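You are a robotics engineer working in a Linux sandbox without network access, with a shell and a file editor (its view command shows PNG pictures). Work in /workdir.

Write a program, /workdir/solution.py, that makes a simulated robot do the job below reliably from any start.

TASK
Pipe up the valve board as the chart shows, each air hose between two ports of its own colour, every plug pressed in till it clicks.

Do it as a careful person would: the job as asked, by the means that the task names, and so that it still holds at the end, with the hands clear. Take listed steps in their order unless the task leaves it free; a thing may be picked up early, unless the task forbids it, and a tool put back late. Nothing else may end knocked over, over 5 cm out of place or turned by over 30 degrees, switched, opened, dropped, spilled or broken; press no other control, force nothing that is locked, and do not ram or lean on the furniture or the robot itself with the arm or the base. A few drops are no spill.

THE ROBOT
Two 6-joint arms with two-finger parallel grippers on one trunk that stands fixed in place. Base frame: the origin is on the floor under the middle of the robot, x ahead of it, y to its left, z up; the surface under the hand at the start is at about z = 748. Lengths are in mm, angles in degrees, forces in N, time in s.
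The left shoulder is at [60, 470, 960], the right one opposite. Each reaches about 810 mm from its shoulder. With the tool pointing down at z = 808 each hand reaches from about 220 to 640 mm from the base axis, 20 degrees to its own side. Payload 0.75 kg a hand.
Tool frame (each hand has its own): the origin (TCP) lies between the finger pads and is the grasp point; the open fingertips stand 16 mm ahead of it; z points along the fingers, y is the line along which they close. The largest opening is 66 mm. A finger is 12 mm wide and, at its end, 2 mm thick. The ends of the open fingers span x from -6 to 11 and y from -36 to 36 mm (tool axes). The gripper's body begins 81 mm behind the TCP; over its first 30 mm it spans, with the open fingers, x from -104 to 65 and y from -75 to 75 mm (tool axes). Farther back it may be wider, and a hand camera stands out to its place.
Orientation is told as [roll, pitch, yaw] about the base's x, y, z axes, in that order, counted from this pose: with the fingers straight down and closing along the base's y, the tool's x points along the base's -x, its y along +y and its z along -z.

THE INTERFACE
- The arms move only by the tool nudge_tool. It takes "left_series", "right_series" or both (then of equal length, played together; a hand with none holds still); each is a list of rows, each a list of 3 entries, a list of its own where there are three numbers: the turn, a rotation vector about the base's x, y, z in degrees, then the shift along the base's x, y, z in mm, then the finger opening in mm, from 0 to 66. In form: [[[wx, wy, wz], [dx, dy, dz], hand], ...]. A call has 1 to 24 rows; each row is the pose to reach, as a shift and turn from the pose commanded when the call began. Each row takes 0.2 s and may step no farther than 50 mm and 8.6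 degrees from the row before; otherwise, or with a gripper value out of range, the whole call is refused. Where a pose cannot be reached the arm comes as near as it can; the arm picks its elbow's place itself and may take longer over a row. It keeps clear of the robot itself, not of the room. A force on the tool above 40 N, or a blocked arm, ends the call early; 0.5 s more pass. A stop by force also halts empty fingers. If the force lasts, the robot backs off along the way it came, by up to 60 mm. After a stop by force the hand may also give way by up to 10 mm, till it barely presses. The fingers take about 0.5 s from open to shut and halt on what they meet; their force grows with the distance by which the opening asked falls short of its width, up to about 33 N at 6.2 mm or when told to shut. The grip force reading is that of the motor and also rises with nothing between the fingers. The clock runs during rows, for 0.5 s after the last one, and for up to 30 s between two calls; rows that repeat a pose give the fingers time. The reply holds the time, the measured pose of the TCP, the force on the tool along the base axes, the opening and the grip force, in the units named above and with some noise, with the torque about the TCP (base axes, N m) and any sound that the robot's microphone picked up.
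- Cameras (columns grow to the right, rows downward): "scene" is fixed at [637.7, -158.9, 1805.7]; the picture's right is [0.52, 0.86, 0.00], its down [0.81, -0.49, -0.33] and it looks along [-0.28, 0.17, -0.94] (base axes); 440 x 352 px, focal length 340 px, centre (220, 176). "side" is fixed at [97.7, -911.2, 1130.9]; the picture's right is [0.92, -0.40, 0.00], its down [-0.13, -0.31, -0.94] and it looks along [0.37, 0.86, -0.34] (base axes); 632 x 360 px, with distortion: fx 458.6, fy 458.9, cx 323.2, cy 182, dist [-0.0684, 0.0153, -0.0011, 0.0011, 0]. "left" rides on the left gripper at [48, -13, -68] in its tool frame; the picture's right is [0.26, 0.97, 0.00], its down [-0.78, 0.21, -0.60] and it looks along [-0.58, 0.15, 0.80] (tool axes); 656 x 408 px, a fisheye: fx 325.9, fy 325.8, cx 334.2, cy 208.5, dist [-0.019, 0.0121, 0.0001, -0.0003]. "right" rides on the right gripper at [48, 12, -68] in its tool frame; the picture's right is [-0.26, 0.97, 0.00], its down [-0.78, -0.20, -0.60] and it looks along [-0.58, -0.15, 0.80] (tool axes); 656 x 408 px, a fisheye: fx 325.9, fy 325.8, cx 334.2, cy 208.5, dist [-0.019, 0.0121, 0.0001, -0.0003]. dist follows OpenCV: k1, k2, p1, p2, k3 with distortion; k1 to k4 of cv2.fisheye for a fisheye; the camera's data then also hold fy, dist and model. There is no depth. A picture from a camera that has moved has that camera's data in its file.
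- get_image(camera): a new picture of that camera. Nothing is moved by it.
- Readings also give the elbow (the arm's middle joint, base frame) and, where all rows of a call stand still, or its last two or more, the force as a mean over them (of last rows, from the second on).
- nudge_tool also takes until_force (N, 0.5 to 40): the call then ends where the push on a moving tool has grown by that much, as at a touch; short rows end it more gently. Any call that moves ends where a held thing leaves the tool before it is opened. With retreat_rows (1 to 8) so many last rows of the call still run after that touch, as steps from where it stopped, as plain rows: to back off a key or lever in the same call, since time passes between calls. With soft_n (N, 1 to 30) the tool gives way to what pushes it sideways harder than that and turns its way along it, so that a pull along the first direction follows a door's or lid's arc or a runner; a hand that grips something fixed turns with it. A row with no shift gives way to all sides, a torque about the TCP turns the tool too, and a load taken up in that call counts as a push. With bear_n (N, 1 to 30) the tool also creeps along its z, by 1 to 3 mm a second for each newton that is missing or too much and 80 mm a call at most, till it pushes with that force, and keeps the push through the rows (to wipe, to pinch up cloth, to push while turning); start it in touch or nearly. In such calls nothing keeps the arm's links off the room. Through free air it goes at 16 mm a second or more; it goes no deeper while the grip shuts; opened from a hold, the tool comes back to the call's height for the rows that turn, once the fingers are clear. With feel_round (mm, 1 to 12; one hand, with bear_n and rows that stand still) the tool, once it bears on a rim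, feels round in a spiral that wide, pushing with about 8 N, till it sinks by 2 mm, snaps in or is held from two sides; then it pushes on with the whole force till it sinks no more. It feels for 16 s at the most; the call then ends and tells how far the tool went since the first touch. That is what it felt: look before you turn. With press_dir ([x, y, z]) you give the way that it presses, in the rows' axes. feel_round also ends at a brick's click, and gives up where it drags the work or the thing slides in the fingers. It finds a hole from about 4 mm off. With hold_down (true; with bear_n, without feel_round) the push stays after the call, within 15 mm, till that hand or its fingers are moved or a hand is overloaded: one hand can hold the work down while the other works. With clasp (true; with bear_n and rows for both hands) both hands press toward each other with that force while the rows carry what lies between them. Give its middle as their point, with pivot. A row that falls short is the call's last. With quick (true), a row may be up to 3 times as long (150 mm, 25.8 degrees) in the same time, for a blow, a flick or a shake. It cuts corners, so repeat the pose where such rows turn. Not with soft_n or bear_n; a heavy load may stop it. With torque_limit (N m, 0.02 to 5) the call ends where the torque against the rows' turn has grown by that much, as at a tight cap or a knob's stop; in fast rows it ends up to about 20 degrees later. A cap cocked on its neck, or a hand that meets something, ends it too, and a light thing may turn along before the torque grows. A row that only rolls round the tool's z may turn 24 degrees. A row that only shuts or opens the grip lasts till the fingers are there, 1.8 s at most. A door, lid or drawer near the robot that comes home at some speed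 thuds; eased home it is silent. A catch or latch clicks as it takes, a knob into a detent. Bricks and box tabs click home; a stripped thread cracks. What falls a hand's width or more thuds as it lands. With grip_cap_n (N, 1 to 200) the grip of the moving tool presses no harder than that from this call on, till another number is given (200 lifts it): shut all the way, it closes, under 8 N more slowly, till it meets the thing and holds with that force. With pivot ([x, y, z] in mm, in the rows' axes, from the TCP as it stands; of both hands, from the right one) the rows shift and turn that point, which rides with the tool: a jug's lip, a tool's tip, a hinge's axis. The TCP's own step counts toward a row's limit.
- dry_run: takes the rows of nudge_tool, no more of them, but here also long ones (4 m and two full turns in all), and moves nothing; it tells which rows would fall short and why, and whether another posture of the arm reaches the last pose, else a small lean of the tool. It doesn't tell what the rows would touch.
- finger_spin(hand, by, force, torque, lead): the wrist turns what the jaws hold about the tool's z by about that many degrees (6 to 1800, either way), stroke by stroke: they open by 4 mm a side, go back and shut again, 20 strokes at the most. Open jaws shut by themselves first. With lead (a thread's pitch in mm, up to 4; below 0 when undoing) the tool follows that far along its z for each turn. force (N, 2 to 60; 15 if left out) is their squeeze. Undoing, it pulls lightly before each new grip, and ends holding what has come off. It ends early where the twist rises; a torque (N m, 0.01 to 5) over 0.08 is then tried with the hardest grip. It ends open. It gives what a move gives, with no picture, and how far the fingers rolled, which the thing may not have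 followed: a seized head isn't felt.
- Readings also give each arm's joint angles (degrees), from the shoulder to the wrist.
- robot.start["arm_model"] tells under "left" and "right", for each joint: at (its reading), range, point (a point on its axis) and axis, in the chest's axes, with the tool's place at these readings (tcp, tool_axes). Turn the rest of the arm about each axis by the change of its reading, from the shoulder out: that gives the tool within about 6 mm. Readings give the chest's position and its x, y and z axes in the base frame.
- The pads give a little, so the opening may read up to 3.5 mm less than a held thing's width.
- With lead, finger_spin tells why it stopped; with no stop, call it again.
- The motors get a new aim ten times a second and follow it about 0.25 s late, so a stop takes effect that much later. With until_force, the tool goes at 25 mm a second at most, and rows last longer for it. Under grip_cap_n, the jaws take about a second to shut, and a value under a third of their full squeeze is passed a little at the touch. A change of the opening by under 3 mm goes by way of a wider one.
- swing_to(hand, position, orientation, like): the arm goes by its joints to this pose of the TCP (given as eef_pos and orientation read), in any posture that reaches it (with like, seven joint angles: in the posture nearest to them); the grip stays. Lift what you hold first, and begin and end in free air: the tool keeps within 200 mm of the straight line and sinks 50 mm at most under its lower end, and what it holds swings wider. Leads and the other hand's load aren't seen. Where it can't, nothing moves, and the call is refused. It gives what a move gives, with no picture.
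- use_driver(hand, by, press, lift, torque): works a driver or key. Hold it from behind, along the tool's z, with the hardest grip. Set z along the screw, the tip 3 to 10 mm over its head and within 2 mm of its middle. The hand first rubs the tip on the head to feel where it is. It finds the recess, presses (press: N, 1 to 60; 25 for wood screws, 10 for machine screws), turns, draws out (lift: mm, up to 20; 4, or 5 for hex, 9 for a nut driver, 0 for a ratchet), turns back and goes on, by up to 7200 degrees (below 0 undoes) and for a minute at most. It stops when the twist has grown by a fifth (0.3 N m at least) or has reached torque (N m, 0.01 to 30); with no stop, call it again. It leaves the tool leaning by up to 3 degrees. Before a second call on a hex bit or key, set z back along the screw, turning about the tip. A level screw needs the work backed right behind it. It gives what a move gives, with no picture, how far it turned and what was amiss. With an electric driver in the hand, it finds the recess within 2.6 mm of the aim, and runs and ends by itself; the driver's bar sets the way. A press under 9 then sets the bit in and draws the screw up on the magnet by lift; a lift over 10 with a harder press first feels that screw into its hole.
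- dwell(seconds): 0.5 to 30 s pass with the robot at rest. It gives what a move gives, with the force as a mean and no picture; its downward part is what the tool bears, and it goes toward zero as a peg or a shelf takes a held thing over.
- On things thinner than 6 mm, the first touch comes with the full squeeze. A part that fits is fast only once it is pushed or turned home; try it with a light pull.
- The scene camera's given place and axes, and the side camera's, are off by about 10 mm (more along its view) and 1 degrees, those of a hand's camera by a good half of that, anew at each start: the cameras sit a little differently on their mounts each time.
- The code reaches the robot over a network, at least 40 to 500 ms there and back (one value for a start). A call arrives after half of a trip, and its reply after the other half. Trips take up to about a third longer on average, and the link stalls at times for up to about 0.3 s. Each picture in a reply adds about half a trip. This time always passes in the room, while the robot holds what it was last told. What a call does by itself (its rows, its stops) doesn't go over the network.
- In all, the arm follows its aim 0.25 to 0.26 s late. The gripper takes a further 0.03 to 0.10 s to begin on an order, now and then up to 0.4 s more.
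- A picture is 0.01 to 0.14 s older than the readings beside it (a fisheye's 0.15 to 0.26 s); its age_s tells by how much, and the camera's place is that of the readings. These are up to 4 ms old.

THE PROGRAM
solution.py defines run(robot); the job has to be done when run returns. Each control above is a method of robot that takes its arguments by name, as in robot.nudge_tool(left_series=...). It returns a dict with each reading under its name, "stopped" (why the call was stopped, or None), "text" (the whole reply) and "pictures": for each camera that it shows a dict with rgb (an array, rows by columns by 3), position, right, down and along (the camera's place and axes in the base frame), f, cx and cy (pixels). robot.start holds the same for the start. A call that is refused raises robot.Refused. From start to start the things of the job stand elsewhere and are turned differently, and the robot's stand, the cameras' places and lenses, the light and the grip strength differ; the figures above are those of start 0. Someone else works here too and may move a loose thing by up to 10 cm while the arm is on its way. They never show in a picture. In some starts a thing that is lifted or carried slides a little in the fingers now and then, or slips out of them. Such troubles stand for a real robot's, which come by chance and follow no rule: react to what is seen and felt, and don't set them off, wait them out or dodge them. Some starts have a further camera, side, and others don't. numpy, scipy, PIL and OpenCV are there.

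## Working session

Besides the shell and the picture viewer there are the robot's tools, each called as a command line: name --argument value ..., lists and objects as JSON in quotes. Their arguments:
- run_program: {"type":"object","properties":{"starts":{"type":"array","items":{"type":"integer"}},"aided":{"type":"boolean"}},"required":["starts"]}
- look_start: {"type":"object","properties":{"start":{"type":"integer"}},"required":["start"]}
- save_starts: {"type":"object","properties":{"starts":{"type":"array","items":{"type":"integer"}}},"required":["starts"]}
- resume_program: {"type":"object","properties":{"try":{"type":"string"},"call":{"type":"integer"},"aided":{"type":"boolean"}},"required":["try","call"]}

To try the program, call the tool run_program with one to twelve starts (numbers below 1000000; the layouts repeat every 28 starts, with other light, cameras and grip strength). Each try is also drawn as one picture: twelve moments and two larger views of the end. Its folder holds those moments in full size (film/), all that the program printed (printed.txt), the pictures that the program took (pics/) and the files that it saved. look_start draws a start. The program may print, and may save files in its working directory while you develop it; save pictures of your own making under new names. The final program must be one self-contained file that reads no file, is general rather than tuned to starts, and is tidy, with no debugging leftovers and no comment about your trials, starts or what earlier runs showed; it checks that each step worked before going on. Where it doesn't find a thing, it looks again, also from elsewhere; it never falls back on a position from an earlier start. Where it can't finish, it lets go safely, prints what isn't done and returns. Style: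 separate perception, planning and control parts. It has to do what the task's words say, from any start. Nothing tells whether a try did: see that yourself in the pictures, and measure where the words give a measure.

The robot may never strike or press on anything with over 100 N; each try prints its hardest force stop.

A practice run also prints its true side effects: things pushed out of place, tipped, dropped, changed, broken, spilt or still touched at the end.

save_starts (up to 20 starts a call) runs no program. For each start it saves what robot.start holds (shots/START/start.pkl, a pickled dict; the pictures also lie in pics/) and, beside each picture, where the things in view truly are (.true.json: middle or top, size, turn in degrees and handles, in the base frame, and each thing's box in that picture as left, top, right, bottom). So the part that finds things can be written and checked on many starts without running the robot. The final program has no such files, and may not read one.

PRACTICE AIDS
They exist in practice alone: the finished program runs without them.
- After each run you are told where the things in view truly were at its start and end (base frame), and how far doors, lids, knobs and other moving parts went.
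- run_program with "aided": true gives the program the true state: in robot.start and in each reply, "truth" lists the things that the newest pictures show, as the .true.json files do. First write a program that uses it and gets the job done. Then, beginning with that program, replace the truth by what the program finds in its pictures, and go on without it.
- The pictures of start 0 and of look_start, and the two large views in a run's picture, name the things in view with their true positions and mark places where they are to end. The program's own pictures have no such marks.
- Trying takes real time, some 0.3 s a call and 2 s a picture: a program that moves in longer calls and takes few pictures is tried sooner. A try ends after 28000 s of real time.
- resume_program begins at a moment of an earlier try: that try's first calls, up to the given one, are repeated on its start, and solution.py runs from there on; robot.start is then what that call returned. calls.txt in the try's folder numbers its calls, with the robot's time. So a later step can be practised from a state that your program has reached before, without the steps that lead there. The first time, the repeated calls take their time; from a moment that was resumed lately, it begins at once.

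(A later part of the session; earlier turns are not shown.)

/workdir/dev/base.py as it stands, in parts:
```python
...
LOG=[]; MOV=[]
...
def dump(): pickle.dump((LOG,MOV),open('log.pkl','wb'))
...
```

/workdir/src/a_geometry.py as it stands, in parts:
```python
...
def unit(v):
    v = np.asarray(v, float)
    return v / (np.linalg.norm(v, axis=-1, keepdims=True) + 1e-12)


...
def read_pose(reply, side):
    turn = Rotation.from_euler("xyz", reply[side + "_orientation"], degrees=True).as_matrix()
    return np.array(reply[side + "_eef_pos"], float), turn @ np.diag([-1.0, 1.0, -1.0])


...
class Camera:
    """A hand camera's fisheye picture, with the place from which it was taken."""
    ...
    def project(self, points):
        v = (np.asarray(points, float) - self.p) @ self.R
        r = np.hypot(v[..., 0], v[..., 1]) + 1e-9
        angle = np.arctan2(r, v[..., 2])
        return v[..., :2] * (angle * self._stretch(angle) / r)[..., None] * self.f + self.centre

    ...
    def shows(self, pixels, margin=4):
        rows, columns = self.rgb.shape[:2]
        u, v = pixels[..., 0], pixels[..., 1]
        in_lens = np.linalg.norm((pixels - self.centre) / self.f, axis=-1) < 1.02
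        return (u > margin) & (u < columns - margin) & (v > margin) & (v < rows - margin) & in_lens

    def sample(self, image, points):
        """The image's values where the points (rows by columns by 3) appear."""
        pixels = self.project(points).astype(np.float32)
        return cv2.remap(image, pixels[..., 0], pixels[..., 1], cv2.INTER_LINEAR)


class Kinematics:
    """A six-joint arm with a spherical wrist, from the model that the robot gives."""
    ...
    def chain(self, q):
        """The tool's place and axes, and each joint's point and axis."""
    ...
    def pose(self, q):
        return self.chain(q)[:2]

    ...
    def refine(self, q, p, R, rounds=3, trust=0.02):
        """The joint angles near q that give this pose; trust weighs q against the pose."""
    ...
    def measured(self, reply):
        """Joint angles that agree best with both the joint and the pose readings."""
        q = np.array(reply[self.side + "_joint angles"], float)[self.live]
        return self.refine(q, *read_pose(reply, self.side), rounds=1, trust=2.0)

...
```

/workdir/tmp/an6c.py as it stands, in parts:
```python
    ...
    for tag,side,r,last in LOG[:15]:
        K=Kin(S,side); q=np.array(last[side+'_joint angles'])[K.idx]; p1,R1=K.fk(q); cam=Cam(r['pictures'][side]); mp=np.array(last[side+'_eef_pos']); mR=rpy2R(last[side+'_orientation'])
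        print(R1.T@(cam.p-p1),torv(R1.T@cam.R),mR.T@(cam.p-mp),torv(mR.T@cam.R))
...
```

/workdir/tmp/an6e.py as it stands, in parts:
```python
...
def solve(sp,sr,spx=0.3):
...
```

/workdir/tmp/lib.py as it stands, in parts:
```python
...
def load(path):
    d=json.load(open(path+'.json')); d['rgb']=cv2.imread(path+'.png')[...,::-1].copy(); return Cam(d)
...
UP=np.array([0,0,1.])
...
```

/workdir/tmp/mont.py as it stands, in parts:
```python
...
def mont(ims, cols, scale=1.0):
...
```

```bash
cd /workdir; cat > src/b_board.py <<'E'


# ======================================================================================
# Perception: the board, and the arms' calibration on it
# ======================================================================================

# The ports' mouths in the board's own axes, from the middle port of the valve block.
PORTS = {
    "P": (0, 132, "red"), "1A": (0, 88, "blue"), "1B": (0, 44, "yellow"), "2A": (0, 0, "blue"),
    "2B": (0, -44, "yellow"), "3A": (0, -88, "blue"), "3B": (0, -132, "yellow"),
    "DOOR A": (-115, 143, "blue"), "DOOR B": (-115, 67, "yellow"),
    "CLAMP A": (-115, -37, "blue"), "CLAMP B": (-115, -113, "yellow"),
    "REGULATOR": (-198, 105.2, "red"), "SHUTTLE A": (-198, 3, "blue"), "SHUTTLE B": (-198, -73, "yellow"),
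}
PORT_PLACE = {name: np.array([x, y, 0.0]) for name, (x, y, _) in PORTS.items()}
PORT_COLOUR = {name: colour for name, (_, _, colour) in PORTS.items()}
COLOURS = ("red", "blue", "yellow")
CAP_PROFILE = ((0, 6.6), (-1.1, 7.45), (-2.8, 7.6), (-4.4, 6.4))  # height and radius of a port's cap
BORE_RADIUS = 4.0
PORT_HEIGHT = 55.0  # over the table
ROUGH_TABLE_Z = 740.0


def tints(rgb):
    """How much of each hose colour every pixel holds."""
    r, g, b = np.moveaxis(rgb.astype(np.float32), -1, 0)
    return {"red": r - np.maximum(g, b),
            "yellow": np.minimum(r, 1.15 * g) - b - 2 * np.maximum(0, 0.75 * r - g),
            "blue": b - np.maximum(r, 0.5 * (r + g)) - 2 * np.maximum(0, g - b)}


def colour_maps(camera, colour):
    """A picture's tint in this colour: as it is, and as a share of the brightness."""
    if colour not in camera.cache:
        smooth = cv2.GaussianBlur(camera.rgb.astype(np.float32), (0, 0), 0.6)
        for name, tint in tints(smooth).items():
            camera.cache[name] = tint, np.clip(tint / (smooth.max(axis=2) + 20), 0, 0.45)
    return camera.cache[colour]


def ground_grid(low, high, z, scale):
    """Points of a level plane, so many to the mm; rows run along x and columns along y."""
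    x, y = np.meshgrid(np.arange(low[0], high[0], 1 / scale), np.arange(low[1], high[1], 1 / scale), indexing="ij")
    return np.stack([x, y, np.full_like(x, z)], axis=-1)


def circle(centre, axis, radius, count=32):
    u = unit(np.cross(axis, [0.6, 0.8, 0] if abs(axis[2]) > 0.7 else UP))
    angles = np.arange(count) * 2 * np.pi / count
    return centre + radius * (np.outer(np.cos(angles), u) + np.outer(np.sin(angles), np.cross(axis, u)))


def cap_points(port):
    return np.vstack([circle(port + height * UP, UP, radius) for height, radius in CAP_PROFILE])


def outline(camera, points, count):
    """Evenly spaced points on the outline of a convex body, with their outward normals in the picture."""
    pixels = camera.project(points)
    hull = cv2.convexHull(pixels.astype(np.float32), returnPoints=False).ravel()
    hull = np.r_[hull, hull[0]]
    along = np.r_[0, np.cumsum(np.linalg.norm(np.diff(pixels[hull], axis=0), axis=1))]

    def at(s):
        return np.stack([np.interp(s % along[-1], along, points[hull, k]) for k in range(3)], axis=1)

    s = np.arange(count) * along[-1] / count
    tangent = unit(camera.project(at(s + 1)) - camera.project(at(s - 1)))
    normal = np.c_[tangent[:, 1], -tangent[:, 0]]
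    pixels = camera.project(at(s))
    return at(s), normal * np.sign(np.sum((pixels - pixels.mean(axis=0)) * normal))


def falling_edges(image, pixels, normals, reach):
    """How far along each normal the image falls most steeply, and by how much."""
    steps = np.arange(-reach - 1, reach + 1.01, 0.5)
    line = pixels[:, None] + normals[:, None] * steps[None, :, None]
    across = np.c_[-normals[:, 1], normals[:, 0]][:, None]
    values = np.mean([cv2.remap(image, (line + k * across).astype(np.float32), None, cv2.INTER_LINEAR,
                                borderMode=cv2.BORDER_REPLICATE) for k in (-0.7, 0, 0.7)], axis=0)
    fall, steps = values[:, :-2] - values[:, 2:], steps[1:-1]
    best = np.argmax((fall * np.exp(-0.5 * (steps / reach) ** 2))[:, 1:-1], axis=1) + 1
    before, peak, after = [fall[np.arange(len(fall)), best + k] for k in (-1, 0, 1)]
    return steps[best] + 0.5 * np.clip(0.5 * (before - after) / np.minimum(before - 2 * peak + after, -1e-6), -1, 1), peak


def find_board(camera):
    """The board's origin and turn, from the coloured rings in a view from above; None if it isn't seen."""
    scale, z = 1.5, ROUGH_TABLE_Z + PORT_HEIGHT
    grid = ground_grid((180, -340), (760, 340), z, scale)
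    top = camera.sample(camera.rgb, grid)
    dy, dx = np.mgrid[-16:17, -16:17] / scale
    radius, angle = np.hypot(dx, dy), np.arctan2(dy, dx)
    marks = []
    for colour, tint in tints(top).items():
        share = np.clip(tint / (top.max(axis=2) + 25.0), 0, 0.5).astype(np.float32)

        def mean_over(mask):
            return cv2.filter2D(share, -1, (mask / mask.sum()).astype(np.float32))

        ring = np.min([mean_over((radius > 4.2) & (radius < 6.3) & (np.cos(angle - a) > 0.5))
                       for a in np.arange(4) * np.pi / 2], axis=0)
        score = ring - mean_over(radius < 2.6)
        peaks = (score == cv2.dilate(score, np.ones((13, 13)))) & (score > 0.05)
        marks += [(s, colour, complex(*p[:2])) for s, p in zip(score[peaks], grid[peaks])]
    marks = sorted(marks, key=lambda mark: -mark[0])[:30]
    if len(marks) < 4:
        return None
    seen = np.array([mark[2] for mark in marks])
    model = np.array([complex(x, y) for x, y, _ in PORTS.values()])
    alike = np.array([[colour == mark[1] for mark in marks] for colour in PORT_COLOUR.values()])
    best_score, best = 3.5, None
    for (i, a), (j, b) in itertools.combinations(zip(*np.nonzero(alike)), 2):
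        if abs(model[i] - model[j]) < 70:
            continue
        factor = (seen[a] - seen[b]) / (model[i] - model[j])
        if abs(np.angle(factor)) > 0.6 or not 0.85 < abs(factor) < 1.15:
            continue
        placed = seen[a] + factor * (model - model[i])
        miss = np.where(alike, np.abs(placed[:, None] - seen), 1e3).min(axis=1)
        score = np.maximum(0, 1 - (miss / 10) ** 2).sum()
        if score > best_score:
            origin = placed.mean() - model.mean() * factor / abs(factor)
            best_score, best = score, np.array([origin.real, origin.imag, z, np.degrees(np.angle(factor))])
    return best


def cap_candidates(camera, port, colour, reach):
    """The pixels near a port's expected place where a cap of its colour may be, with their scores."""
    pixels = camera.project(cap_points(port))
    centre = pixels.mean(axis=0)
    half, reach = int(np.abs(pixels - centre).max() * 1.5) + 3, int(reach)
    if half > 80 or not camera.shows(centre, -reach / 2):
        return []

    def fill(outline_pixels, value):
        cv2.fillConvexPoly(mask, cv2.convexHull(((outline_pixels - centre + half) * 16).astype(np.int32)), value, shift=4)

    mask = np.zeros((2 * half + 1, 2 * half + 1), np.uint8)
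    fill(pixels, 1)
    band = cv2.dilate(mask, cv2.getStructuringElement(cv2.MORPH_ELLIPSE, (2 * max(2, half // 4) + 1,) * 2)) - mask
    fill(camera.project(circle(port, UP, BORE_RADIUS)), 0)
    template = (mask / max(1, mask.sum()) - band / band.sum()).astype(np.float32)
    shift = np.float32([[1, 0, half + reach - centre[0]], [0, 1, half + reach - centre[1]]])
    patch = cv2.warpAffine(colour_maps(camera, colour)[1], shift, (2 * (half + reach) + 1,) * 2)
    score = cv2.matchTemplate(patch, template, cv2.TM_CCORR)
    peaks = (score == cv2.dilate(score, np.ones((9, 9)))) & (score > 0.12)
    found = [(score[i, j], camera.project(port) + [j - reach, i - reach]) for i, j in zip(*np.nonzero(peaks))]
    return sorted(found, key=lambda item: -item[0])[:3]


def measure_cap(camera, port, colour, pixel):
    """The pixel of a port's mouth, from its cap's edges near the given pixel; None if they are poor."""
    rim, rim_normals = outline(camera, cap_points(port), 24)
    bore, bore_normals = outline(camera, circle(port, UP, BORE_RADIUS), 12)
    offsets = camera.project(np.vstack([rim, bore])) - camera.project(port)
    normals = np.vstack([rim_normals, -bore_normals])
    for reach in (3, 2):
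        off, fall = falling_edges(colour_maps(camera, colour)[0], pixel + offsets, normals, reach)
        strength = np.clip(fall / max(np.percentile(fall, 75), 5), 0, 1) ** 1.5 * camera.shows(pixel + offsets)
        weight = strength
        for _ in range(3):
            rows = normals * weight[:, None]
            shift = np.linalg.solve(rows.T @ rows + 0.05 * np.eye(2), rows.T @ (off * weight))
            weight = strength / np.sqrt(1 + ((off - normals @ shift) / 0.8) ** 2)
        pixel = pixel + shift
    return pixel if np.linalg.eigvalsh(rows.T @ rows)[0] > 2.5 else None


class Calibration:
    """A Kalman filter for the board's place, each arm's joint offsets and each hand camera's seat."""

    BOARD_SPREAD = (25, 25, 8, 4)
    ARM_SPREAD = (0.8, 0.5, 0.6, 2.0, 1.8, 1.8, 4, 4, 9, 0.5, 0.5, 0.5)
    JITTER = (0.3, 0.3, 0.3, 0.08, 0.08, 0.08)  # of a camera's pose, from one picture to the next

    def __init__(self, start, kinematics):
        self.kinematics = kinematics
        self.x = np.zeros(28)
        self.cov = np.diag(np.r_[self.BOARD_SPREAD, self.ARM_SPREAD, self.ARM_SPREAD] ** 2)
        self.slots = {"left": np.arange(4, 16), "right": np.arange(16, 28)}
        self.seats = {}
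        for side in SIDES:
            camera, (p, R) = Camera(start["pictures"][side]), read_pose(start, side)
            self.seats[side] = R.T @ (camera.p - p), R.T @ camera.R

    def set_board(self, board):
        self.x[:4] = board
        self.cov[:4, :] = self.cov[:, :4] = 0
        self.cov[:4, :4] = np.diag(np.square(self.BOARD_SPREAD))

    @property
    def table_z(self):
        return self.x[2] - PORT_HEIGHT

    def from_board(self, points, x=None):
        x = self.x if x is None else x
        return x[:3] + np.asarray(points, float) @ rot(UP * x[3]).T

    def to_board(self, points):
        return (np.asarray(points, float) - self.x[:3]) @ rot(UP * self.x[3])

    def port(self, name):
        return self.from_board(PORT_PLACE[name])

    def offsets(self, side):
        """What has to be added to an arm's joint readings to get its true angles."""
        return self.x[self.slots[side][:6]]

    def seat(self, side, x=None):
        """A hand camera's true place and axes in its tool's frame."""
        error = (self.x if x is None else x)[self.slots[side][6:]]
        p, R = self.seats[side]
        return p + R @ error[:3], R @ rot(error[3:])

    def view(self, side, picture, q):
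        """A hand camera's picture, placed where it truly was taken; q is about the arm's reading then."""
        camera, (p, R) = Camera(picture), self.seats[side]
        axes = camera.R @ R.T
        camera.side, camera.q = side, self.kinematics[side].refine(q, camera.p - axes @ p, axes, rounds=2, trust=0.5)
        return self.place(camera)

    def place(self, camera, x=None, jitter=np.zeros(6)):
        x = self.x if x is None else x
        p, R = self.kinematics[camera.side].pose(camera.q + x[self.slots[camera.side][:6]])
        seat_p, seat_R = self.seat(camera.side, x)
        camera = camera.placed(p + R @ seat_p + jitter[:3], rot(jitter[3:]) @ R @ seat_R)
        camera.tool = p, R
        return camera

    def _predict(self, camera, names, x):
        """The ports' pixels, and how they vary with the filter's state and with the picture's jitter."""
        places = np.array([PORT_PLACE[name] for name in names])

        def pixels(state, jitter=np.zeros(6)):
            return self.place(camera, state, jitter).project(self.from_board(places, state))

        centre, by_state = pixels(x), np.zeros((len(names), 2, len(x)))
        for i in np.r_[0:4, self.slots[camera.side]]:
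            by_state[..., i] = (pixels(x + 1e-3 * np.eye(len(x))[i]) - centre) / 1e-3
        by_jitter = np.stack([(pixels(x, 1e-2 * j) - centre) / 1e-2 for j in np.diag(self.JITTER)], axis=-1)
        return centre, by_state, by_jitter

    def _match(self, camera, names):
        """The ports whose caps are seen in places that one correction explains, with their pixels."""
        camera = self.place(camera)
        names = [n for n in names if unit(self.port(n) - camera.p) @ camera.R[:, 2] > 0.3]
        if not names:
            return {}
        centre, by_state, by_jitter = self._predict(camera, names, self.x)
        spread = np.concatenate([by_state @ np.linalg.cholesky(self.cov), 2 * by_jitter], axis=-1)
        found = [(k, score, pixel) for k, name in enumerate(names) for score, pixel in cap_candidates(
            camera, self.port(name), PORT_COLOUR[name], min(70, 4 + 2.5 * np.linalg.norm(spread[k], 2)))]
        if not found:
            return {}
        index, score, pixel = map(np.array, zip(*found))
        tolerance = np.array([1.5 + 400 / np.linalg.norm(self.port(names[k]) - camera.p) for k in index])
        spread, miss = spread[index] / tolerance[:, None, None], (pixel - centre[index]) / tolerance[:, None]
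        best_support, best = 0.0, []
        seeds = [[i] for i in range(len(index))]
        seeds += [[i, j] for i, j in itertools.combinations(range(len(index)), 2) if index[i] != index[j]]
        for members in seeds:
            for gate in (3, 1.5, 1):
                rows = 2 * spread[members].reshape(-1, spread.shape[-1])
                change = rows.T @ np.linalg.solve(rows @ rows.T + np.eye(len(rows)), 2 * miss[members].ravel())
                error = np.linalg.norm(spread @ change - miss, axis=1)
                members = [i for i in np.nonzero(error < gate)[0] if error[i] == error[index == index[i]].min()]
                if not members:
                    break
            support = np.sum(np.minimum(score[members] / 0.3, 1) * (1 - 0.5 * error[members] ** 2)) - 0.05 * change @ change
            if support > best_support:
                best_support, best = support, members
        return {names[index[i]]: pixel[i] for i in best}

    def _correct(self, camera, seen):
        """The state and covariance that follow from these ports' pixels, and the picture's own jitter."""
        names, pixels = list(seen), np.array(list(seen.values()))
        distance = np.linalg.norm(np.array([self.port(name) for name in names]) - camera.p, axis=1)
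        variance = np.repeat(0.3 ** 2 + (45 / distance) ** 2, 2)
        x, doubt = self.x, np.ones(len(variance))
        for _ in range(3):
            centre, by_state, by_jitter = self._predict(camera, names, x)
            H, G = by_state.reshape(-1, len(x)), by_jitter.reshape(-1, 6)
            innovation = (pixels - centre).ravel() + H @ (x - self.x)
            inverse = np.linalg.inv(H @ self.cov @ H.T + G @ G.T + np.diag(variance * doubt))
            x = self.x + self.cov @ H.T @ inverse @ innovation
            doubt = 1 + (variance * doubt * (inverse @ innovation)) ** 2 / variance / 2
        cov = self.cov - self.cov @ H.T @ inverse @ H @ self.cov
        return x, (cov + cov.T) / 2, G.T @ inverse @ innovation * self.JITTER

    def learn(self, camera, names):
        """Updates the filter on the open ports that this picture shows; returns those that it used."""
        seen = self._match(camera, names)
        if not seen:
            return {}
        x, _, jitter = self._correct(camera, seen)
        camera = self.place(camera, x, jitter)
        seen = {name: measure_cap(camera, self.from_board(PORT_PLACE[name], x), PORT_COLOUR[name], pixel)
                for name, pixel in seen.items()}
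        seen = {name: pixel for name, pixel in seen.items() if pixel is not None}
        unsure = np.sqrt(np.diag(self.cov)[self.slots[camera.side][:6]]).max() > 1.2
        if len(seen) < (4 if unsure else 1):
            return {}
        self.x, self.cov, _ = self._correct(camera, seen)
        return seen
E
cat > tmp/t3.py <<'E'
import pickle,time,sys
for f in('a_geometry','b_board'): exec(open(f'src/{f}.py').read())
np.set_printoptions(precision=2,suppress=True,linewidth=200)
out={}
for st in (3,5,8,12,14,22,23):
    S=pickle.load(open(f'shots/{st}/start.pkl','rb')); LOG,MOV=pickle.load(open(f'runs/006_start{st}/log.pkl','rb'))
    K={s:Kinematics(S,s) for s in SIDES}; C=Calibration(S,K); t=time.time()
    v=C.view('right',S['pictures']['right'],K['right'].measured(S)); b=find_board(v); C.set_board(b); print(st,b,time.time()-t)
    n=[len(C.learn(C.view(s,S['pictures'][s],K[s].measured(S)),PORTS)) for s in('right','left')]; err=[]
    for tag,side,r,last in LOG:
        v=C.view(side,r['pictures'][side],K[side].measured(last)); x0=C.x.copy(); seen=C.learn(v,PORTS); n.append(len(seen))
        if seen: err.append(np.median([np.linalg.norm(v.project(C.from_board(PORT_PLACE[k],x0))-u)*np.linalg.norm(C.port(k)-v.p)/326 for k,u in seen.items()]))
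    print(n,time.time()-t); print(np.round(err,1)); print(C.x[:4],C.x[4:16],C.x[16:],sep='\n'); out[st]=(C.x,C.cov)
print(np.sqrt(np.diag(C.cov))); pickle.dump(out,open('tmp/cal6.pkl','wb'))
E
python3 tmp/t3.py
```

```text
3 [515.9  -34.37 795.    -0.02] 1.4949872493743896
[13, 8, 8, 7, 11, 10, 8, 7, 11, 8, 9, 6, 5, 8, 7, 6, 7, 6, 8, 11, 10, 7, 7, 10, 8, 8, 5, 3, 8, 7, 3, 7] 9.549531698226929
[5.1 1.  0.6 0.5 0.2 0.3 0.4 0.3 0.3 0.3 0.4 0.2 0.4 0.5 0.3 9.1 2.3 2.1 0.5 0.3 0.8 0.4 0.3 0.2 0.6 0.6 0.4 0.2 0.6 0.3]
[534.25 -49.33 794.76   0.09]
[ 0.51  0.26  0.01 -1.7  -0.5   0.01 -3.88 -0.07  5.23 -0.38 -0.14 -0.03]
[ 0.96  0.35 -0.12 -2.62 -0.47  0.67 -5.07  5.31 10.63  0.16 -0.43 -0.29]
5 [548.59  -2.79 795.    -0.31] 1.4966907501220703
[12, 0, 5, 5, 8, 7, 4, 2, 10, 6, 6, 3, 4, 8, 7, 0, 7, 9, 10, 11, 11, 6, 5, 10, 9, 8, 8, 10, 9, 7, 3, 7] 9.227030754089355
[13.   4.5  2.8  0.9  0.3  0.6  0.9  0.9  0.3  1.4  0.8  1.2  0.5  0.3  5.4  3.6  1.   0.9  0.3  0.9  0.4  0.8  0.3  0.7  0.7  0.3  0.8  1.1  0.9]
[530.88   2.32 795.74  -0.17]
[ 0.69 -0.17  0.69 -2.56 -0.01  0.49 -2.56  5.53 12.33 -0.37 -0.51 -0.35]
[ -0.61  -0.3    0.56   2.38   0.2   -0.93  -2.58  -2.33 -17.41  -0.2   -0.11  -0.01]
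8 [522.85 -27.04 795.    -0.95] 1.4721457958221436
[12, 9, 8, 8, 11, 8, 5, 7, 10, 7, 7, 8, 8, 8, 7, 5, 7, 10, 10, 11, 11, 8, 7, 12, 8, 10, 8, 7, 9, 7, 7, 7] 10.981786966323853
[2.8 1.4 1.1 0.9 1.2 0.6 0.6 0.7 0.6 1.6 0.9 0.5 0.7 1.  0.6 5.  1.7 2.9 0.5 0.8 0.5 0.5 0.4 0.8 0.9 0.3 0.7 0.4 0.7 0.2]
[540.72   3.48 796.58   0.4 ]
[-0.76  0.03 -0.14  0.68 -0.94  1.41 -2.14  1.62 -4.14  0.09  0.21  0.04]
[ 0.63  0.1  -0.12 -0.85 -3.29 -0.54  2.23 -2.88 -3.89 -0.23  0.56  0.42]
12 [530.64 -36.2  795.     0.82] 1.4842803478240967
[11, 4, 6, 10, 8, 5, 6, 10, 5, 7, 5, 4, 8, 7, 1, 7, 9, 10, 11, 10, 8, 7, 10, 4, 4, 4, 3, 5, 3, 7, 5] 9.505934238433838
[8.5 2.1 0.6 0.9 0.6 0.8 0.8 0.4 0.7 0.4 1.  0.8 1.6 0.6 2.5 1.6 1.1 0.8 0.8 1.4 0.9 0.5 1.8 1.8 0.9 0.7 0.7 1.2 0.8]
[530.59 -48.73 796.26   0.02]
[ 0.43  0.21 -0.37 -1.58  1.43 -1.51 -4.78  4.84 11.22 -0.21 -0.08  0.09]
[ 0.9   0.18 -0.5  -2.21  1.35  2.45  3.87 -3.7  -6.16  0.25 -0.65 -0.21]
14 [529.35 -45.88 795.     0.62] 1.3953192234039307
[13, 7, 10, 11, 9, 5, 6, 10, 9, 7, 9, 5, 9, 7, 2, 7, 8, 7, 11, 11, 6, 6, 10, 9, 8, 7, 5, 8, 7, 2, 7] 8.881895542144775
[3.  4.8 0.5 0.3 0.2 0.2 0.3 0.1 0.5 0.2 0.2 0.1 0.4 0.4 7.1 2.8 1.2 0.5 0.2 0.4 0.5 0.3 0.3 0.4 0.3 0.4 0.7 0.1 0.5]
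[534.84 -47.49 797.46   0.44]
[-1.   -0.15 -0.1   1.81  0.88 -0.03 -4.53 -2.08  6.77  0.27 -0.02  0.06]
[ 0.1   0.01 -0.19  0.59 -0.91  0.11 -8.35  6.14 -2.96 -0.22 -0.46 -0.21]
22 [543.76 -66.01 795.    -0.5 ] 1.5154047012329102
[13, 7, 8, 11, 8, 5, 6, 10, 7, 6, 7, 7, 10, 7, 1, 7, 7, 8, 10, 11, 11, 6, 5, 11, 9, 8, 6, 7, 9, 7, 2, 7] 9.45320987701416
[3.  0.9 1.3 1.6 1.8 0.3 0.8 0.6 0.5 0.7 0.5 0.4 1.1 0.1 2.4 2.6 0.6 1.8 0.8 0.6 0.5 0.7 0.7 0.5 0.9 0.4 0.7 0.2 0.2 0.2]
[533.1  -43.99 797.74   0.49]
[-0.62 -0.01 -0.16  0.05  2.03 -0.05 -2.83  0.76 -4.51  0.15 -0.09 -0.02]
[-0.45 -0.13 -0.05  2.58 -0.57 -1.38  3.89  0.82  1.07  0.23 -0.02 -0.25]
23 [540.98 -10.91 795.    -3.62] 1.4579463005065918
[11, 8, 7, 7, 11, 9, 5, 6, 10, 8, 8, 7, 6, 10, 7, 1, 7, 8, 7, 11, 11, 7, 6, 12, 9, 7, 6, 9, 8, 7, 2, 7] 9.71636414527893
[4.8 3.7 9.8 0.6 1.7 1.3 1.5 1.4 0.7 1.5 0.4 2.  1.1 0.5 1.1 2.5 2.5 1.4 1.1 0.7 0.5 0.5 0.6 1.  1.5 0.7 1.1 0.7 1.2 0.6]
[534.21  -2.45 797.96  -0.07]
[ 0.54 -0.12 -0.48 -0.13 -0.38  0.92  1.19  2.94 -4.23  0.37  0.11  0.06]
[-0.34 -0.04 -0.11  0.42  0.68 -3.56 -0.14  2.21 -6.82  0.27 -0.01 -0.33]
[0.39 0.42 0.49 0.04 0.04 0.1  0.11 0.03 0.04 0.48 0.44 0.3  0.27 0.05 0.29 0.38 0.04 0.1  0.11 0.03 0.04 0.48 0.45 0.29 0.25 0.05 0.29 0.38]
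```

```bash
cd /workdir; cat > tmp/an6f.py <<'E'
import pickle,time,sys
for f in('a_geometry','b_board'): exec(open(f'src/{f}.py').read())
np.set_printoptions(precision=2,suppress=True,linewidth=200)
cal=pickle.load(open('tmp/cal6.pkl','rb'))
def torque(K,q,masses=(1,0.8,0.9)):
    p,R,P,A=K.chain(q); t=np.zeros(6)
    for x,m,f in zip([(P[1]+P[2])/2,(P[2]+P[4])/2,p-R[:,2]*110],masses,[1,2,5]):
        for j in range(f+1): t[j]+=A[j]@np.cross((x-P[j])/1000,[0,0,-9.81*m])
    return t
ALL={}
for st in cal:
    S=pickle.load(open(f'shots/{st}/start.pkl','rb')); LOG,MOV=pickle.load(open(f'runs/006_start{st}/log.pkl','rb'))
    K={s:Kinematics(S,s) for s in SIDES}; C=Calibration(S,K); x0,cov=cal[st]; rec=[]
    times=[m[3]['time_s'] for m in MOV]
    for tag,side,r,last in LOG:
        C.x=x0.copy(); C.cov=cov*4
        q=K[side].measured(last); v=C.view(side,r['pictures'][side],q); seen=C.learn(v,PORTS); C.x=x0.copy()
        if len(seen)<3: continue
        i=times.index(last['time_s']); qp=K[side].measured(MOV[i-1][3]); qc=K[side].refine(q,MOV[i][1],MOV[i][2])
        centre,H,G=C._predict(v,list(seen),x0); pix=np.array(list(seen.values())); dist=np.linalg.norm(np.array([C.port(n) for n in seen])-v.p,axis=1)
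        rec.append(dict(side=side,q=v.q,e=(pix-centre).ravel(),H=H.reshape(-1,28),G=G.reshape(-1,6)/C.JITTER,dist=np.repeat(dist,2),tq=torque(K[side],v.q),dq=q-qp,lag=qc-q,chain=K[side].chain(v.q),cp=v.p,names=list(seen),age=r['pictures'][side]['age_s'],drift=v.q-q))
    ALL[st]=(x0,rec)
pickle.dump(ALL,open('tmp/an6f.pkl','wb'))
E
python3 tmp/an6f.py; cat > tmp/an6g.py <<'E'
import pickle,numpy as np
np.set_printoptions(precision=2,suppress=True,linewidth=200)
ALL=pickle.load(open('tmp/an6f.pkl','rb'))
PRI=np.r_[25,25,8,4,[0.8,0.5,0.6,2,1.8,1.8,4,4,9,.5,.5,.5]*2]
def fit(extra,sig,jit=(0.3,0.08),show=False):
    tot=[]
    for st,(x0,rec) in ALL.items():
        n=len(sig); pri=np.r_[PRI,sig,sig]; N=28+2*n; A=np.diag(1/pri**2); m=np.r_[np.zeros(4),-x0[4:],np.zeros(2*n)]; b=A@m; c=m@A@m; ld=0; keep=[]
        for r in rec:
            a=int(r['side']=='right'); Hq=r['H'][:,4+12*a:10+12*a]; J=np.zeros((len(r['e']),N)); J[:,:28]=r['H']
            if n: J[:,28+n*a:28+n*(a+1)]=extra(r,Hq)
            G=r['G']*np.repeat(jit,3); var=0.2**2+(35/r['dist'])**2; 
            e0=r['e']-r['G']@np.linalg.lstsq(r['G'],r['e'],rcond=None)[0]; var=var*(1+e0**2/var/3)
            Cm=G@G.T+np.diag(var); W=np.linalg.inv(Cm); A+=J.T@W@J; b+=J.T@W@r['e']; c+=r['e']@W@r['e']; ld+=np.linalg.slogdet(Cm)[1]; keep.append((J,W,G,r))
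        x=np.linalg.solve(A,b); tot.append(c-b@x+ld+np.linalg.slogdet(A)[1]+2*np.log(pri).sum())
        if show: print('   ',st,(x0+x[:28])[2].round(1),x[28:28+n],x[28+n:])
    return np.array(tot)
base=fit(None,[]); print('base',base)
for j in((0.15,0.04),(0.5,0.08),(0.5,0.15),(0.3,0.15)): print(j,fit(None,[],j)-base)
def T(n,f,s,show=False): print(n,fit(f,s,show=show)-base)
T('sag',lambda r,H:H*r['tq'],[0.01,0.2,0.3,1,1,0.01],True)
T('play g',lambda r,H:H*np.tanh(r['tq']/0.05),[0.01,0.01,0.01,0.3,0.3,0.01])
T('play dir',lambda r,H:H*np.tanh(r['dq']/0.3),[0.2]*6,True)
T('lag',lambda r,H:H*r['lag'],[0.3]*6,True)
T('gain',lambda r,H:H*(r['q']-[45,30,85,0,40,0]),[0.01]*6,True)
T('base t',lambda r,H:r['G'][:,:3],[3]*3,True)
def bt(r,H): return r['G'][:,3:5]+r['G'][:,:3]@np.radians(np.cross(np.eye(3)[:2],r['cp']-r['chain'][2][1])).T
T('base tilt',bt,[0.5]*2,True)
def ll(r,H): P=r['chain'][2]; return r['G'][:,:3]@np.array([P[2]-P[1],P[4]-P[2]]).T/300
T('links',ll,[2]*2,True)
for st,(x0,rec) in ALL.items(): print(st,np.sqrt(np.mean([r['drift']**2 for r in rec],0)))
E
python3 tmp/an6g.py
```

```text
base [-335.13 -174.95 -399.23   57.1  -260.24 -243.66 -105.28]
(0.15, 0.04) [-33.21 133.47  59.36 184.84 -69.68  62.64 258.37]
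(0.5, 0.08) [ 34.31 -12.64  20.9  -30.12  42.45  13.25 -36.47]
(0.5, 0.15) [ 83.11  23.96  56.72  -1.82  92.29  49.92 -19.85]
(0.3, 0.15) [49.69 29.71 32.09 23.3  55.49 35.12  1.26]
    3 794.4 [ 0.   -0.01 -0.01 -0.02  0.02 -0.  ] [ 0.   -0.04 -0.01 -0.01 -0.07  0.  ]
    5 794.7 [ 0.   -0.02 -0.03  0.19  0.07 -0.  ] [ 0.   -0.06  0.14  0.17 -0.07 -0.  ]
    8 795.2 [ 0.   -0.03  0.05  0.2   0.02 -0.  ] [ 0.    0.02  0.04  0.38  0.03 -0.  ]
    12 794.7 [ 0.   -0.01 -0.02  0.25  0.13 -0.  ] [ 0.   -0.07 -0.02  0.07 -0.02  0.  ]
    14 797.8 [ 0.    0.01  0.   -0.04 -0.01 -0.  ] [ 0.    0.   -0.03 -0.06 -0.02 -0.  ]
    22 796.8 [ 0.    0.05 -0.18  0.17  0.09 -0.  ] [ 0.    0.03 -0.01  0.26  0.04  0.  ]
    23 797.1 [ 0.   -0.04  0.29  0.21 -0.11 -0.  ] [ 0.   -0.04  0.11  0.14 -0.05  0.  ]
sag [28.34 14.21 16.67  1.57 31.86 16.75 10.  ]
play g [18.5   9.43  6.67 10.   18.19 12.76 10.12]
    3 794.5 [-0.04 -0.01 -0.   -0.04 -0.01 -0.04] [-0.04 -0.03  0.   -0.05  0.05 -0.07]
    5 795.2 [ 0.04 -0.03  0.   -0.1  -0.09 -0.03] [ 0.01 -0.07 -0.07 -0.08 -0.04 -0.04]
    8 795.9 [-0.   -0.04  0.01 -0.03 -0.04  0.01] [-0.03 -0.03 -0.03 -0.06  0.05  0.02]
    12 795.1 [ 0.01 -0.06 -0.04 -0.05 -0.07  0.02] [-0.03 -0.14  0.01 -0.15 -0.05 -0.14]
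    14 797.7 [ 0.01 -0.   -0.02 -0.02 -0.   -0.02] [ 0.02 -0.01  0.01  0.01  0.08 -0.01]
    22 797.0 [-0.02 -0.02 -0.04 -0.04 -0.04  0.01] [ 0.03 -0.05 -0.   -0.07  0.01  0.03]
    23 797.1 [-0.14 -0.03 -0.11 -0.02 -0.13  0.08] [ 0.   -0.05 -0.03 -0.06 -0.03 -0.03]
play dir [ 36.47   1.53  16.43 -12.99  36.35  19.93   1.46]
    3 794.4 [-0.06  0.   -0.04 -0.05 -0.05 -0.05] [-0.03 -0.01 -0.03 -0.02  0.12 -0.01]
    5 795.0 [-0.05 -0.   -0.08 -0.11 -0.25 -0.03] [-0.04 -0.01  0.04  0.01 -0.06  0.16]
    8 795.9 [-0.08 -0.   -0.13 -0.13 -0.08 -0.09] [-0.09 -0.   -0.06 -0.12 -0.04  0.05]
    12 796.1 [-0.01  0.    0.    0.    0.    0.01] [-0.    0.   -0.01 -0.    0.    0.  ]
    14 797.5 [-0.01  0.    0.01  0.03  0.02  0.09] [ 0.01 -0.01  0.09  0.04  0.03  0.03]
    22 797.3 [-0.05  0.03  0.06 -0.14  0.05 -0.07] [ 0.02 -0.01 -0.14 -0.16 -0.05 -0.06]
    23 797.2 [-0.12  0.03  0.13 -0.08 -0.1   0.01] [ 0.01  0.02  0.15 -0.09  0.01 -0.03]
lag [34.73 28.32 22.83 81.74 28.25 13.71 18.84]
    3 793.7 [-0. -0.  0.  0. -0. -0.] [-0.   -0.01  0.    0.   -0.    0.  ]
    5 794.6 [ 0. -0.  0. -0.  0. -0.] [-0.   -0.01  0.   -0.   -0.   -0.  ]
    8 795.1 [-0. -0. -0. -0.  0. -0.] [-0. -0. -0. -0. -0.  0.]
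    12 794.1 [ 0. -0.  0. -0.  0. -0.] [-0.   -0.01  0.    0.   -0.    0.  ]
    14 797.7 [-0.  0. -0. -0.  0. -0.] [ 0.  0.  0.  0. -0.  0.]
    22 797.1 [-0.    0.01  0.   -0.    0.   -0.  ] [ 0.  0. -0. -0. -0.  0.]
    23 796.9 [ 0.   -0.01 -0.   -0.    0.   -0.  ] [ 0.   -0.01 -0.   -0.   -0.   -0.  ]
gain [28.65 21.01 25.21 -0.67 46.32 20.97 25.08]
    3 796.0 [ 0.2  -2.33  0.86] [-0.2   2.34 -1.04]
    5 795.8 [-0.96 -0.39  1.03] [ 0.96  0.39 -1.05]
    8 796.9 [ 0.89 -0.69  1.27] [-0.89  0.72 -1.33]
    12 797.0 [ 0.29 -1.67  0.3 ] [-0.29  1.68 -0.4 ]
    14 797.8 [ 0.75 -0.34  0.26] [-0.75  0.36 -0.3 ]
    22 796.5 [0.11 1.42 0.45] [-0.11 -1.41 -0.28]
    23 797.9 [-0.68 -0.26  0.72] [ 0.68  0.26 -0.72]
base t [-29.99   1.19  -2.69  -7.37   4.77  -6.04   4.04]
    3 794.8 [ 0.15 -0.13] [-0.18 -0.2 ]
    5 795.5 [0.48 0.  ] [-0.11  0.33]
    8 796.2 [0.31 0.07] [-0.4   0.28]
    12 795.4 [0.41 0.24] [-0.28  0.  ]
    14 797.5 [0.03 0.13] [-0.06 -0.12]
    22 797.4 [0.21 0.16] [-0.17  0.14]
    23 796.8 [0.1  0.89] [-0.21 -0.01]
base tilt [-20.51 -21.55  -5.74  -6.25   6.75   8.55 -93.02]
    3 795.0 [1.36 0.96] [0.09 1.28]
    5 794.1 [-0.57  0.77] [-1.63  1.44]
    8 796.1 [0.29 0.62] [-0.72  0.3 ]
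    12 795.6 [0.23 1.84] [0.11 2.1 ]
    14 798.1 [ 0.58 -0.16] [0.47 0.31]
    22 797.3 [-0.45  0.14] [-0.77 -1.29]
    23 796.3 [-0.59  0.97] [-1.54  0.7 ]
links [ -8.28  -9.72   7.06 -25.21   7.27  -2.35  -0.58]
3 [0.04 0.12 0.13 0.11 0.11 0.12]
5 [0.05 0.13 0.19 0.18 0.11 0.2 ]
8 [0.05 0.07 0.12 0.09 0.1  0.11]
12 [0.04 0.05 0.06 0.06 0.06 0.07]
14 [0.06 0.06 0.15 0.18 0.14 0.17]
22 [0.06 0.09 0.12 0.08 0.08 0.07]
23 [0.06 0.1  0.18 0.09 0.11 0.11]
```

```bash
cd /workdir; cat > tmp/an6h.py <<'E'
import pickle,time,sys
for f in('a_geometry',): exec(open(f'src/{f}.py').read())
import matplotlib; matplotlib.use('Agg'); import matplotlib.pyplot as plt
E
python3 tmp/an6h.py; cat > tmp/an6h.py <<'E'
import pickle,time,sys
for f in('a_geometry',): exec(open(f'src/{f}.py').read())
np.set_printoptions(precision=2,suppress=True,linewidth=200)
def torque(K,q,masses=(1,0.8,0.9)):
    p,R,P,A=K.chain(q); t=np.zeros(6)
    for x,m,f in zip([(P[1]+P[2])/2,(P[2]+P[4])/2,p-R[:,2]*110],masses,[1,2,5]):
        for j in range(f+1): t[j]+=A[j]@np.cross((x-P[j])/1000,[0,0,-9.81*m])
    return t
rows=[]
for st in (3,5,8,14,22,23):
    S=pickle.load(open(f'shots/{st}/start.pkl','rb')); LOG,MOV=pickle.load(open(f'runs/006_start{st}/log.pkl','rb'))
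    K={s:Kinematics(S,s) for s in SIDES}
    for a,b in zip(MOV,MOV[1:]):
        if a[0]!=b[0]: continue
        k=K[b[0]]; q=k.measured(b[3]); qc=k.refine(q,b[1],b[2]); qa=k.measured(a[3]); qca=k.refine(qa,a[1],a[2])
        rows.append((st,b[0]=='right',q-qa,qc-q,torque(k,q),np.abs(qc-qca).max()))
st,sd,dq,lag,tq,big=map(np.array,zip(*rows))
for j in range(6):
  for nm,sel in(('small',big<1),('mid',(big>1)&(big<8)),('big',big>8)):
    o=[]
    for sg in(1,-1):
        m=sel&(dq[:,j]*sg>(0.08 if j==0 else 0.2))&(np.abs(lag[:,j])<5)
        if m.sum()<5: o.append('-'); continue
        A=np.c_[np.ones(m.sum()),tq[m,j]-tq[:,j].mean()]; c=np.linalg.lstsq(A,lag[m,j],rcond=1e-3)[0]
        o.append('n%3d lag %5.2f slope %5.2f sd %.2f by start %s'%(m.sum(),c[0],c[1],(lag[m,j]-A@c).std(),np.array([np.median((lag[:,j]-c[1]*(tq[:,j]-tq[:,j].mean()))[m&(st==s)]) if (m&(st==s)).any() else 9 for s in np.unique(st)]).round(1)))
    print('J%d'%(j+1),nm,'tq %.2f'%tq[:,j].mean(),' | '.join(o))
E
python3 tmp/an6h.py
```

```text
J1 small tq 0.00 n101 lag  0.11 slope  0.00 sd 0.07 by start [0.1 0.1 0.1 0.2 0.1 0.1] | n 66 lag -0.11 slope  0.00 sd 0.06 by start [-0.1 -0.1 -0.1 -0.1 -0.1 -0.1]
J1 mid tq 0.00 n 19 lag  0.07 slope  0.00 sd 0.05 by start [0.1 0.1 0.1 0.1 0.  0.1] | n 25 lag -0.07 slope  0.00 sd 0.05 by start [-0.1 -0.1 -0.  -0.1 -0.  -0.1]
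J1 big tq 0.00 n 89 lag  0.16 slope  0.00 sd 0.07 by start [0.2 0.2 0.2 0.2 0.1 0.2] | n 71 lag -0.17 slope  0.00 sd 0.06 by start [-0.2 -0.2 -0.2 -0.2 -0.2 -0.2]
J2 small tq 8.02 n128 lag -0.26 slope -0.05 sd 0.09 by start [-0.2 -0.3 -0.3 -0.3 -0.3 -0.3] | n 58 lag -2.58 slope -0.30 sd 0.10 by start [-2.6 -2.6 -2.6 -2.6 -2.6 -2.5]
J2 mid tq 8.02 n 87 lag -0.24 slope -0.09 sd 0.10 by start [-0.2 -0.2 -0.2 -0.2 -0.3 -0.3] | -
J2 big tq 8.02 n 66 lag -0.31 slope -0.20 sd 0.36 by start [-0.3 -0.2 -0.2 -0.3 -0.2 -0.2] | n 89 lag -2.59 slope -0.23 sd 0.35 by start [-2.7 -2.7 -2.6 -2.6 -2.7 -2.6]
J3 small tq 3.66 n109 lag -0.03 slope -0.45 sd 0.14 by start [-0.1 -0.  -0.  -0.1 -0.  -0. ] | n 56 lag -0.60 slope  0.24 sd 0.18 by start [-0.7 -0.7 -0.5 -0.6 -0.4 -0.6]
J3 mid tq 3.66 n 97 lag  0.11 slope -0.08 sd 0.17 by start [0.1 0.2 0.1 0.  0.1 0.1] | -
J3 big tq 3.66 n 99 lag  0.14 slope -0.09 sd 0.27 by start [0.2 0.2 0.2 0.1 0.2 0.1] | n 66 lag -0.79 slope -0.31 sd 0.17 by start [-0.7 -0.8 -0.8 -0.9 -0.8 -0.8]
J4 small tq 0.14 n135 lag -0.44 slope  1.05 sd 0.34 by start [-0.4 -0.5 -0.5 -0.3 -0.5 -0.4] | n 95 lag  0.36 slope -2.66 sd 0.35 by start [0.2 0.3 0.4 0.5 0.4 0.2]
J4 mid tq 0.14 n 86 lag  0.02 slope -0.89 sd 0.21 by start [ 0.  -0.1  0.   0.   0.1 -0.1] | n 36 lag -0.25 slope -1.41 sd 0.28 by start [-0.4 -0.4 -0.3 -0.2 -0.1 -0.1]
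J4 big tq 0.14 n 62 lag  0.18 slope -0.63 sd 0.19 by start [0.2 0.1 0.2 0.2 0.2 0.1] | n 98 lag -0.37 slope -0.94 sd 0.31 by start [-0.4 -0.5 -0.4 -0.4 -0.4 -0.3]
J5 small tq 0.04 n100 lag  0.06 slope -0.07 sd 0.16 by start [0.  0.1 0.1 0.1 0.  0.1] | n 71 lag -0.17 slope  0.67 sd 0.13 by start [-0.1 -0.2 -0.2 -0.1 -0.1 -0.2]
J5 mid tq 0.04 - | n131 lag -0.27 slope -0.37 sd 0.15 by start [-0.2 -0.3 -0.3 -0.2 -0.3 -0.3]
J5 big tq 0.04 n 71 lag  0.18 slope -0.18 sd 0.18 by start [0.1 0.3 0.2 0.1 0.1 0.3] | n 92 lag -0.28 slope -0.55 sd 0.22 by start [-0.3 -0.3 -0.2 -0.3 -0.2 -0.4]
J6 small tq -0.00 n131 lag -0.16 slope  0.00 sd 0.31 by start [-0.1 -0.2 -0.2 -0.3 -0.1 -0.2] | n 95 lag  0.33 slope -0.00 sd 0.29 by start [0.4 0.2 0.4 0.2 0.3 0.4]
J6 mid tq -0.00 n 35 lag  0.29 slope -0.00 sd 0.32 by start [0.5 0.4 0.4 0.1 0.1 0.2] | n 86 lag -0.25 slope -0.00 sd 0.25 by start [-0.3 -0.2 -0.3 -0.3 -0.2 -0.1]
J6 big tq -0.00 n 91 lag  0.27 slope  0.00 sd 0.36 by start [0.3 0.4 0.3 0.2 0.2 0.2] | n 72 lag -0.26 slope -0.00 sd 0.27 by start [-0.4 -0.2 -0.3 -0.4 -0.2 -0.2]Traceback (most recent call last):
  File "/workdir/tmp/an6h.py", line 3, in <module>
    import matplotlib; matplotlib.use('Agg'); import matplotlib.pyplot as plt
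    ^^^^^^^^^^^^^^^^^
ModuleNotFoundError: No module named 'matplotlib'
```

```bash
cd /workdir; cat > tmp/t4.py <<'E'
import pickle,time,sys
for f in('a_geometry','b_board'): exec(open(f'src/{f}.py').read())
sys.path.insert(0,'tmp'); from mont import mont
cal=pickle.load(open('tmp/cal6.pkl','rb')); st=14
S=pickle.load(open(f'shots/{st}/start.pkl','rb')); LOG,MOV=pickle.load(open(f'runs/006_start{st}/log.pkl','rb'))
K={s:Kinematics(S,s) for s in SIDES}; C=Calibration(S,K); C.x,C.cov=cal[st]
V=[C.view(side,r['pictures'][side],K[side].measured(last)) for tag,side,r,last in LOG]
# boxes in board frame: x0,x1,y0,y1,z0,z1
boxes=[(-250,45,-185,185,-55,-48),(-32,14,-155,155,-48,-20),(14,45,-135,90,-48,-22),(-130,-100,55,155,-48,-20),(-130,-100,-125,-25,-48,-20),(-213,-183,-85,15,-48,-20),(-215,-183,85,150,-48,-18),(-210,-186,120,146,-18,10)]
if len(sys.argv)>1: exec(open(sys.argv[1]).read())
ims=[]
for i in (2,6,8,18,21,25):
    v=V[i]; im=cv2.resize((255*(v.rgb[...,::-1]/255.)**0.7).astype(np.uint8),None,fx=1.2,fy=1.2)
    for b in boxes:
        c=np.array([[x,y,z] for x in b[:2] for y in b[2:4] for z in b[4:]],float)
        for a,d in itertools.combinations(range(8),2):
            if (c[a]!=c[d]).sum()==1:
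                P=C.from_board(np.linspace(c[a],c[d],20)); ok=(P-v.p)@v.R[:,2]>5
                if ok.sum()>1: cv2.polylines(im,[(v.project(P[ok])*1.2).astype(np.int32)],False,(255,0,255),1)
    ims.append(im)
cv2.imwrite('tmp/a.png',mont(ims,2))
E
python3 tmp/t4.py
```

```text
(no output)
```

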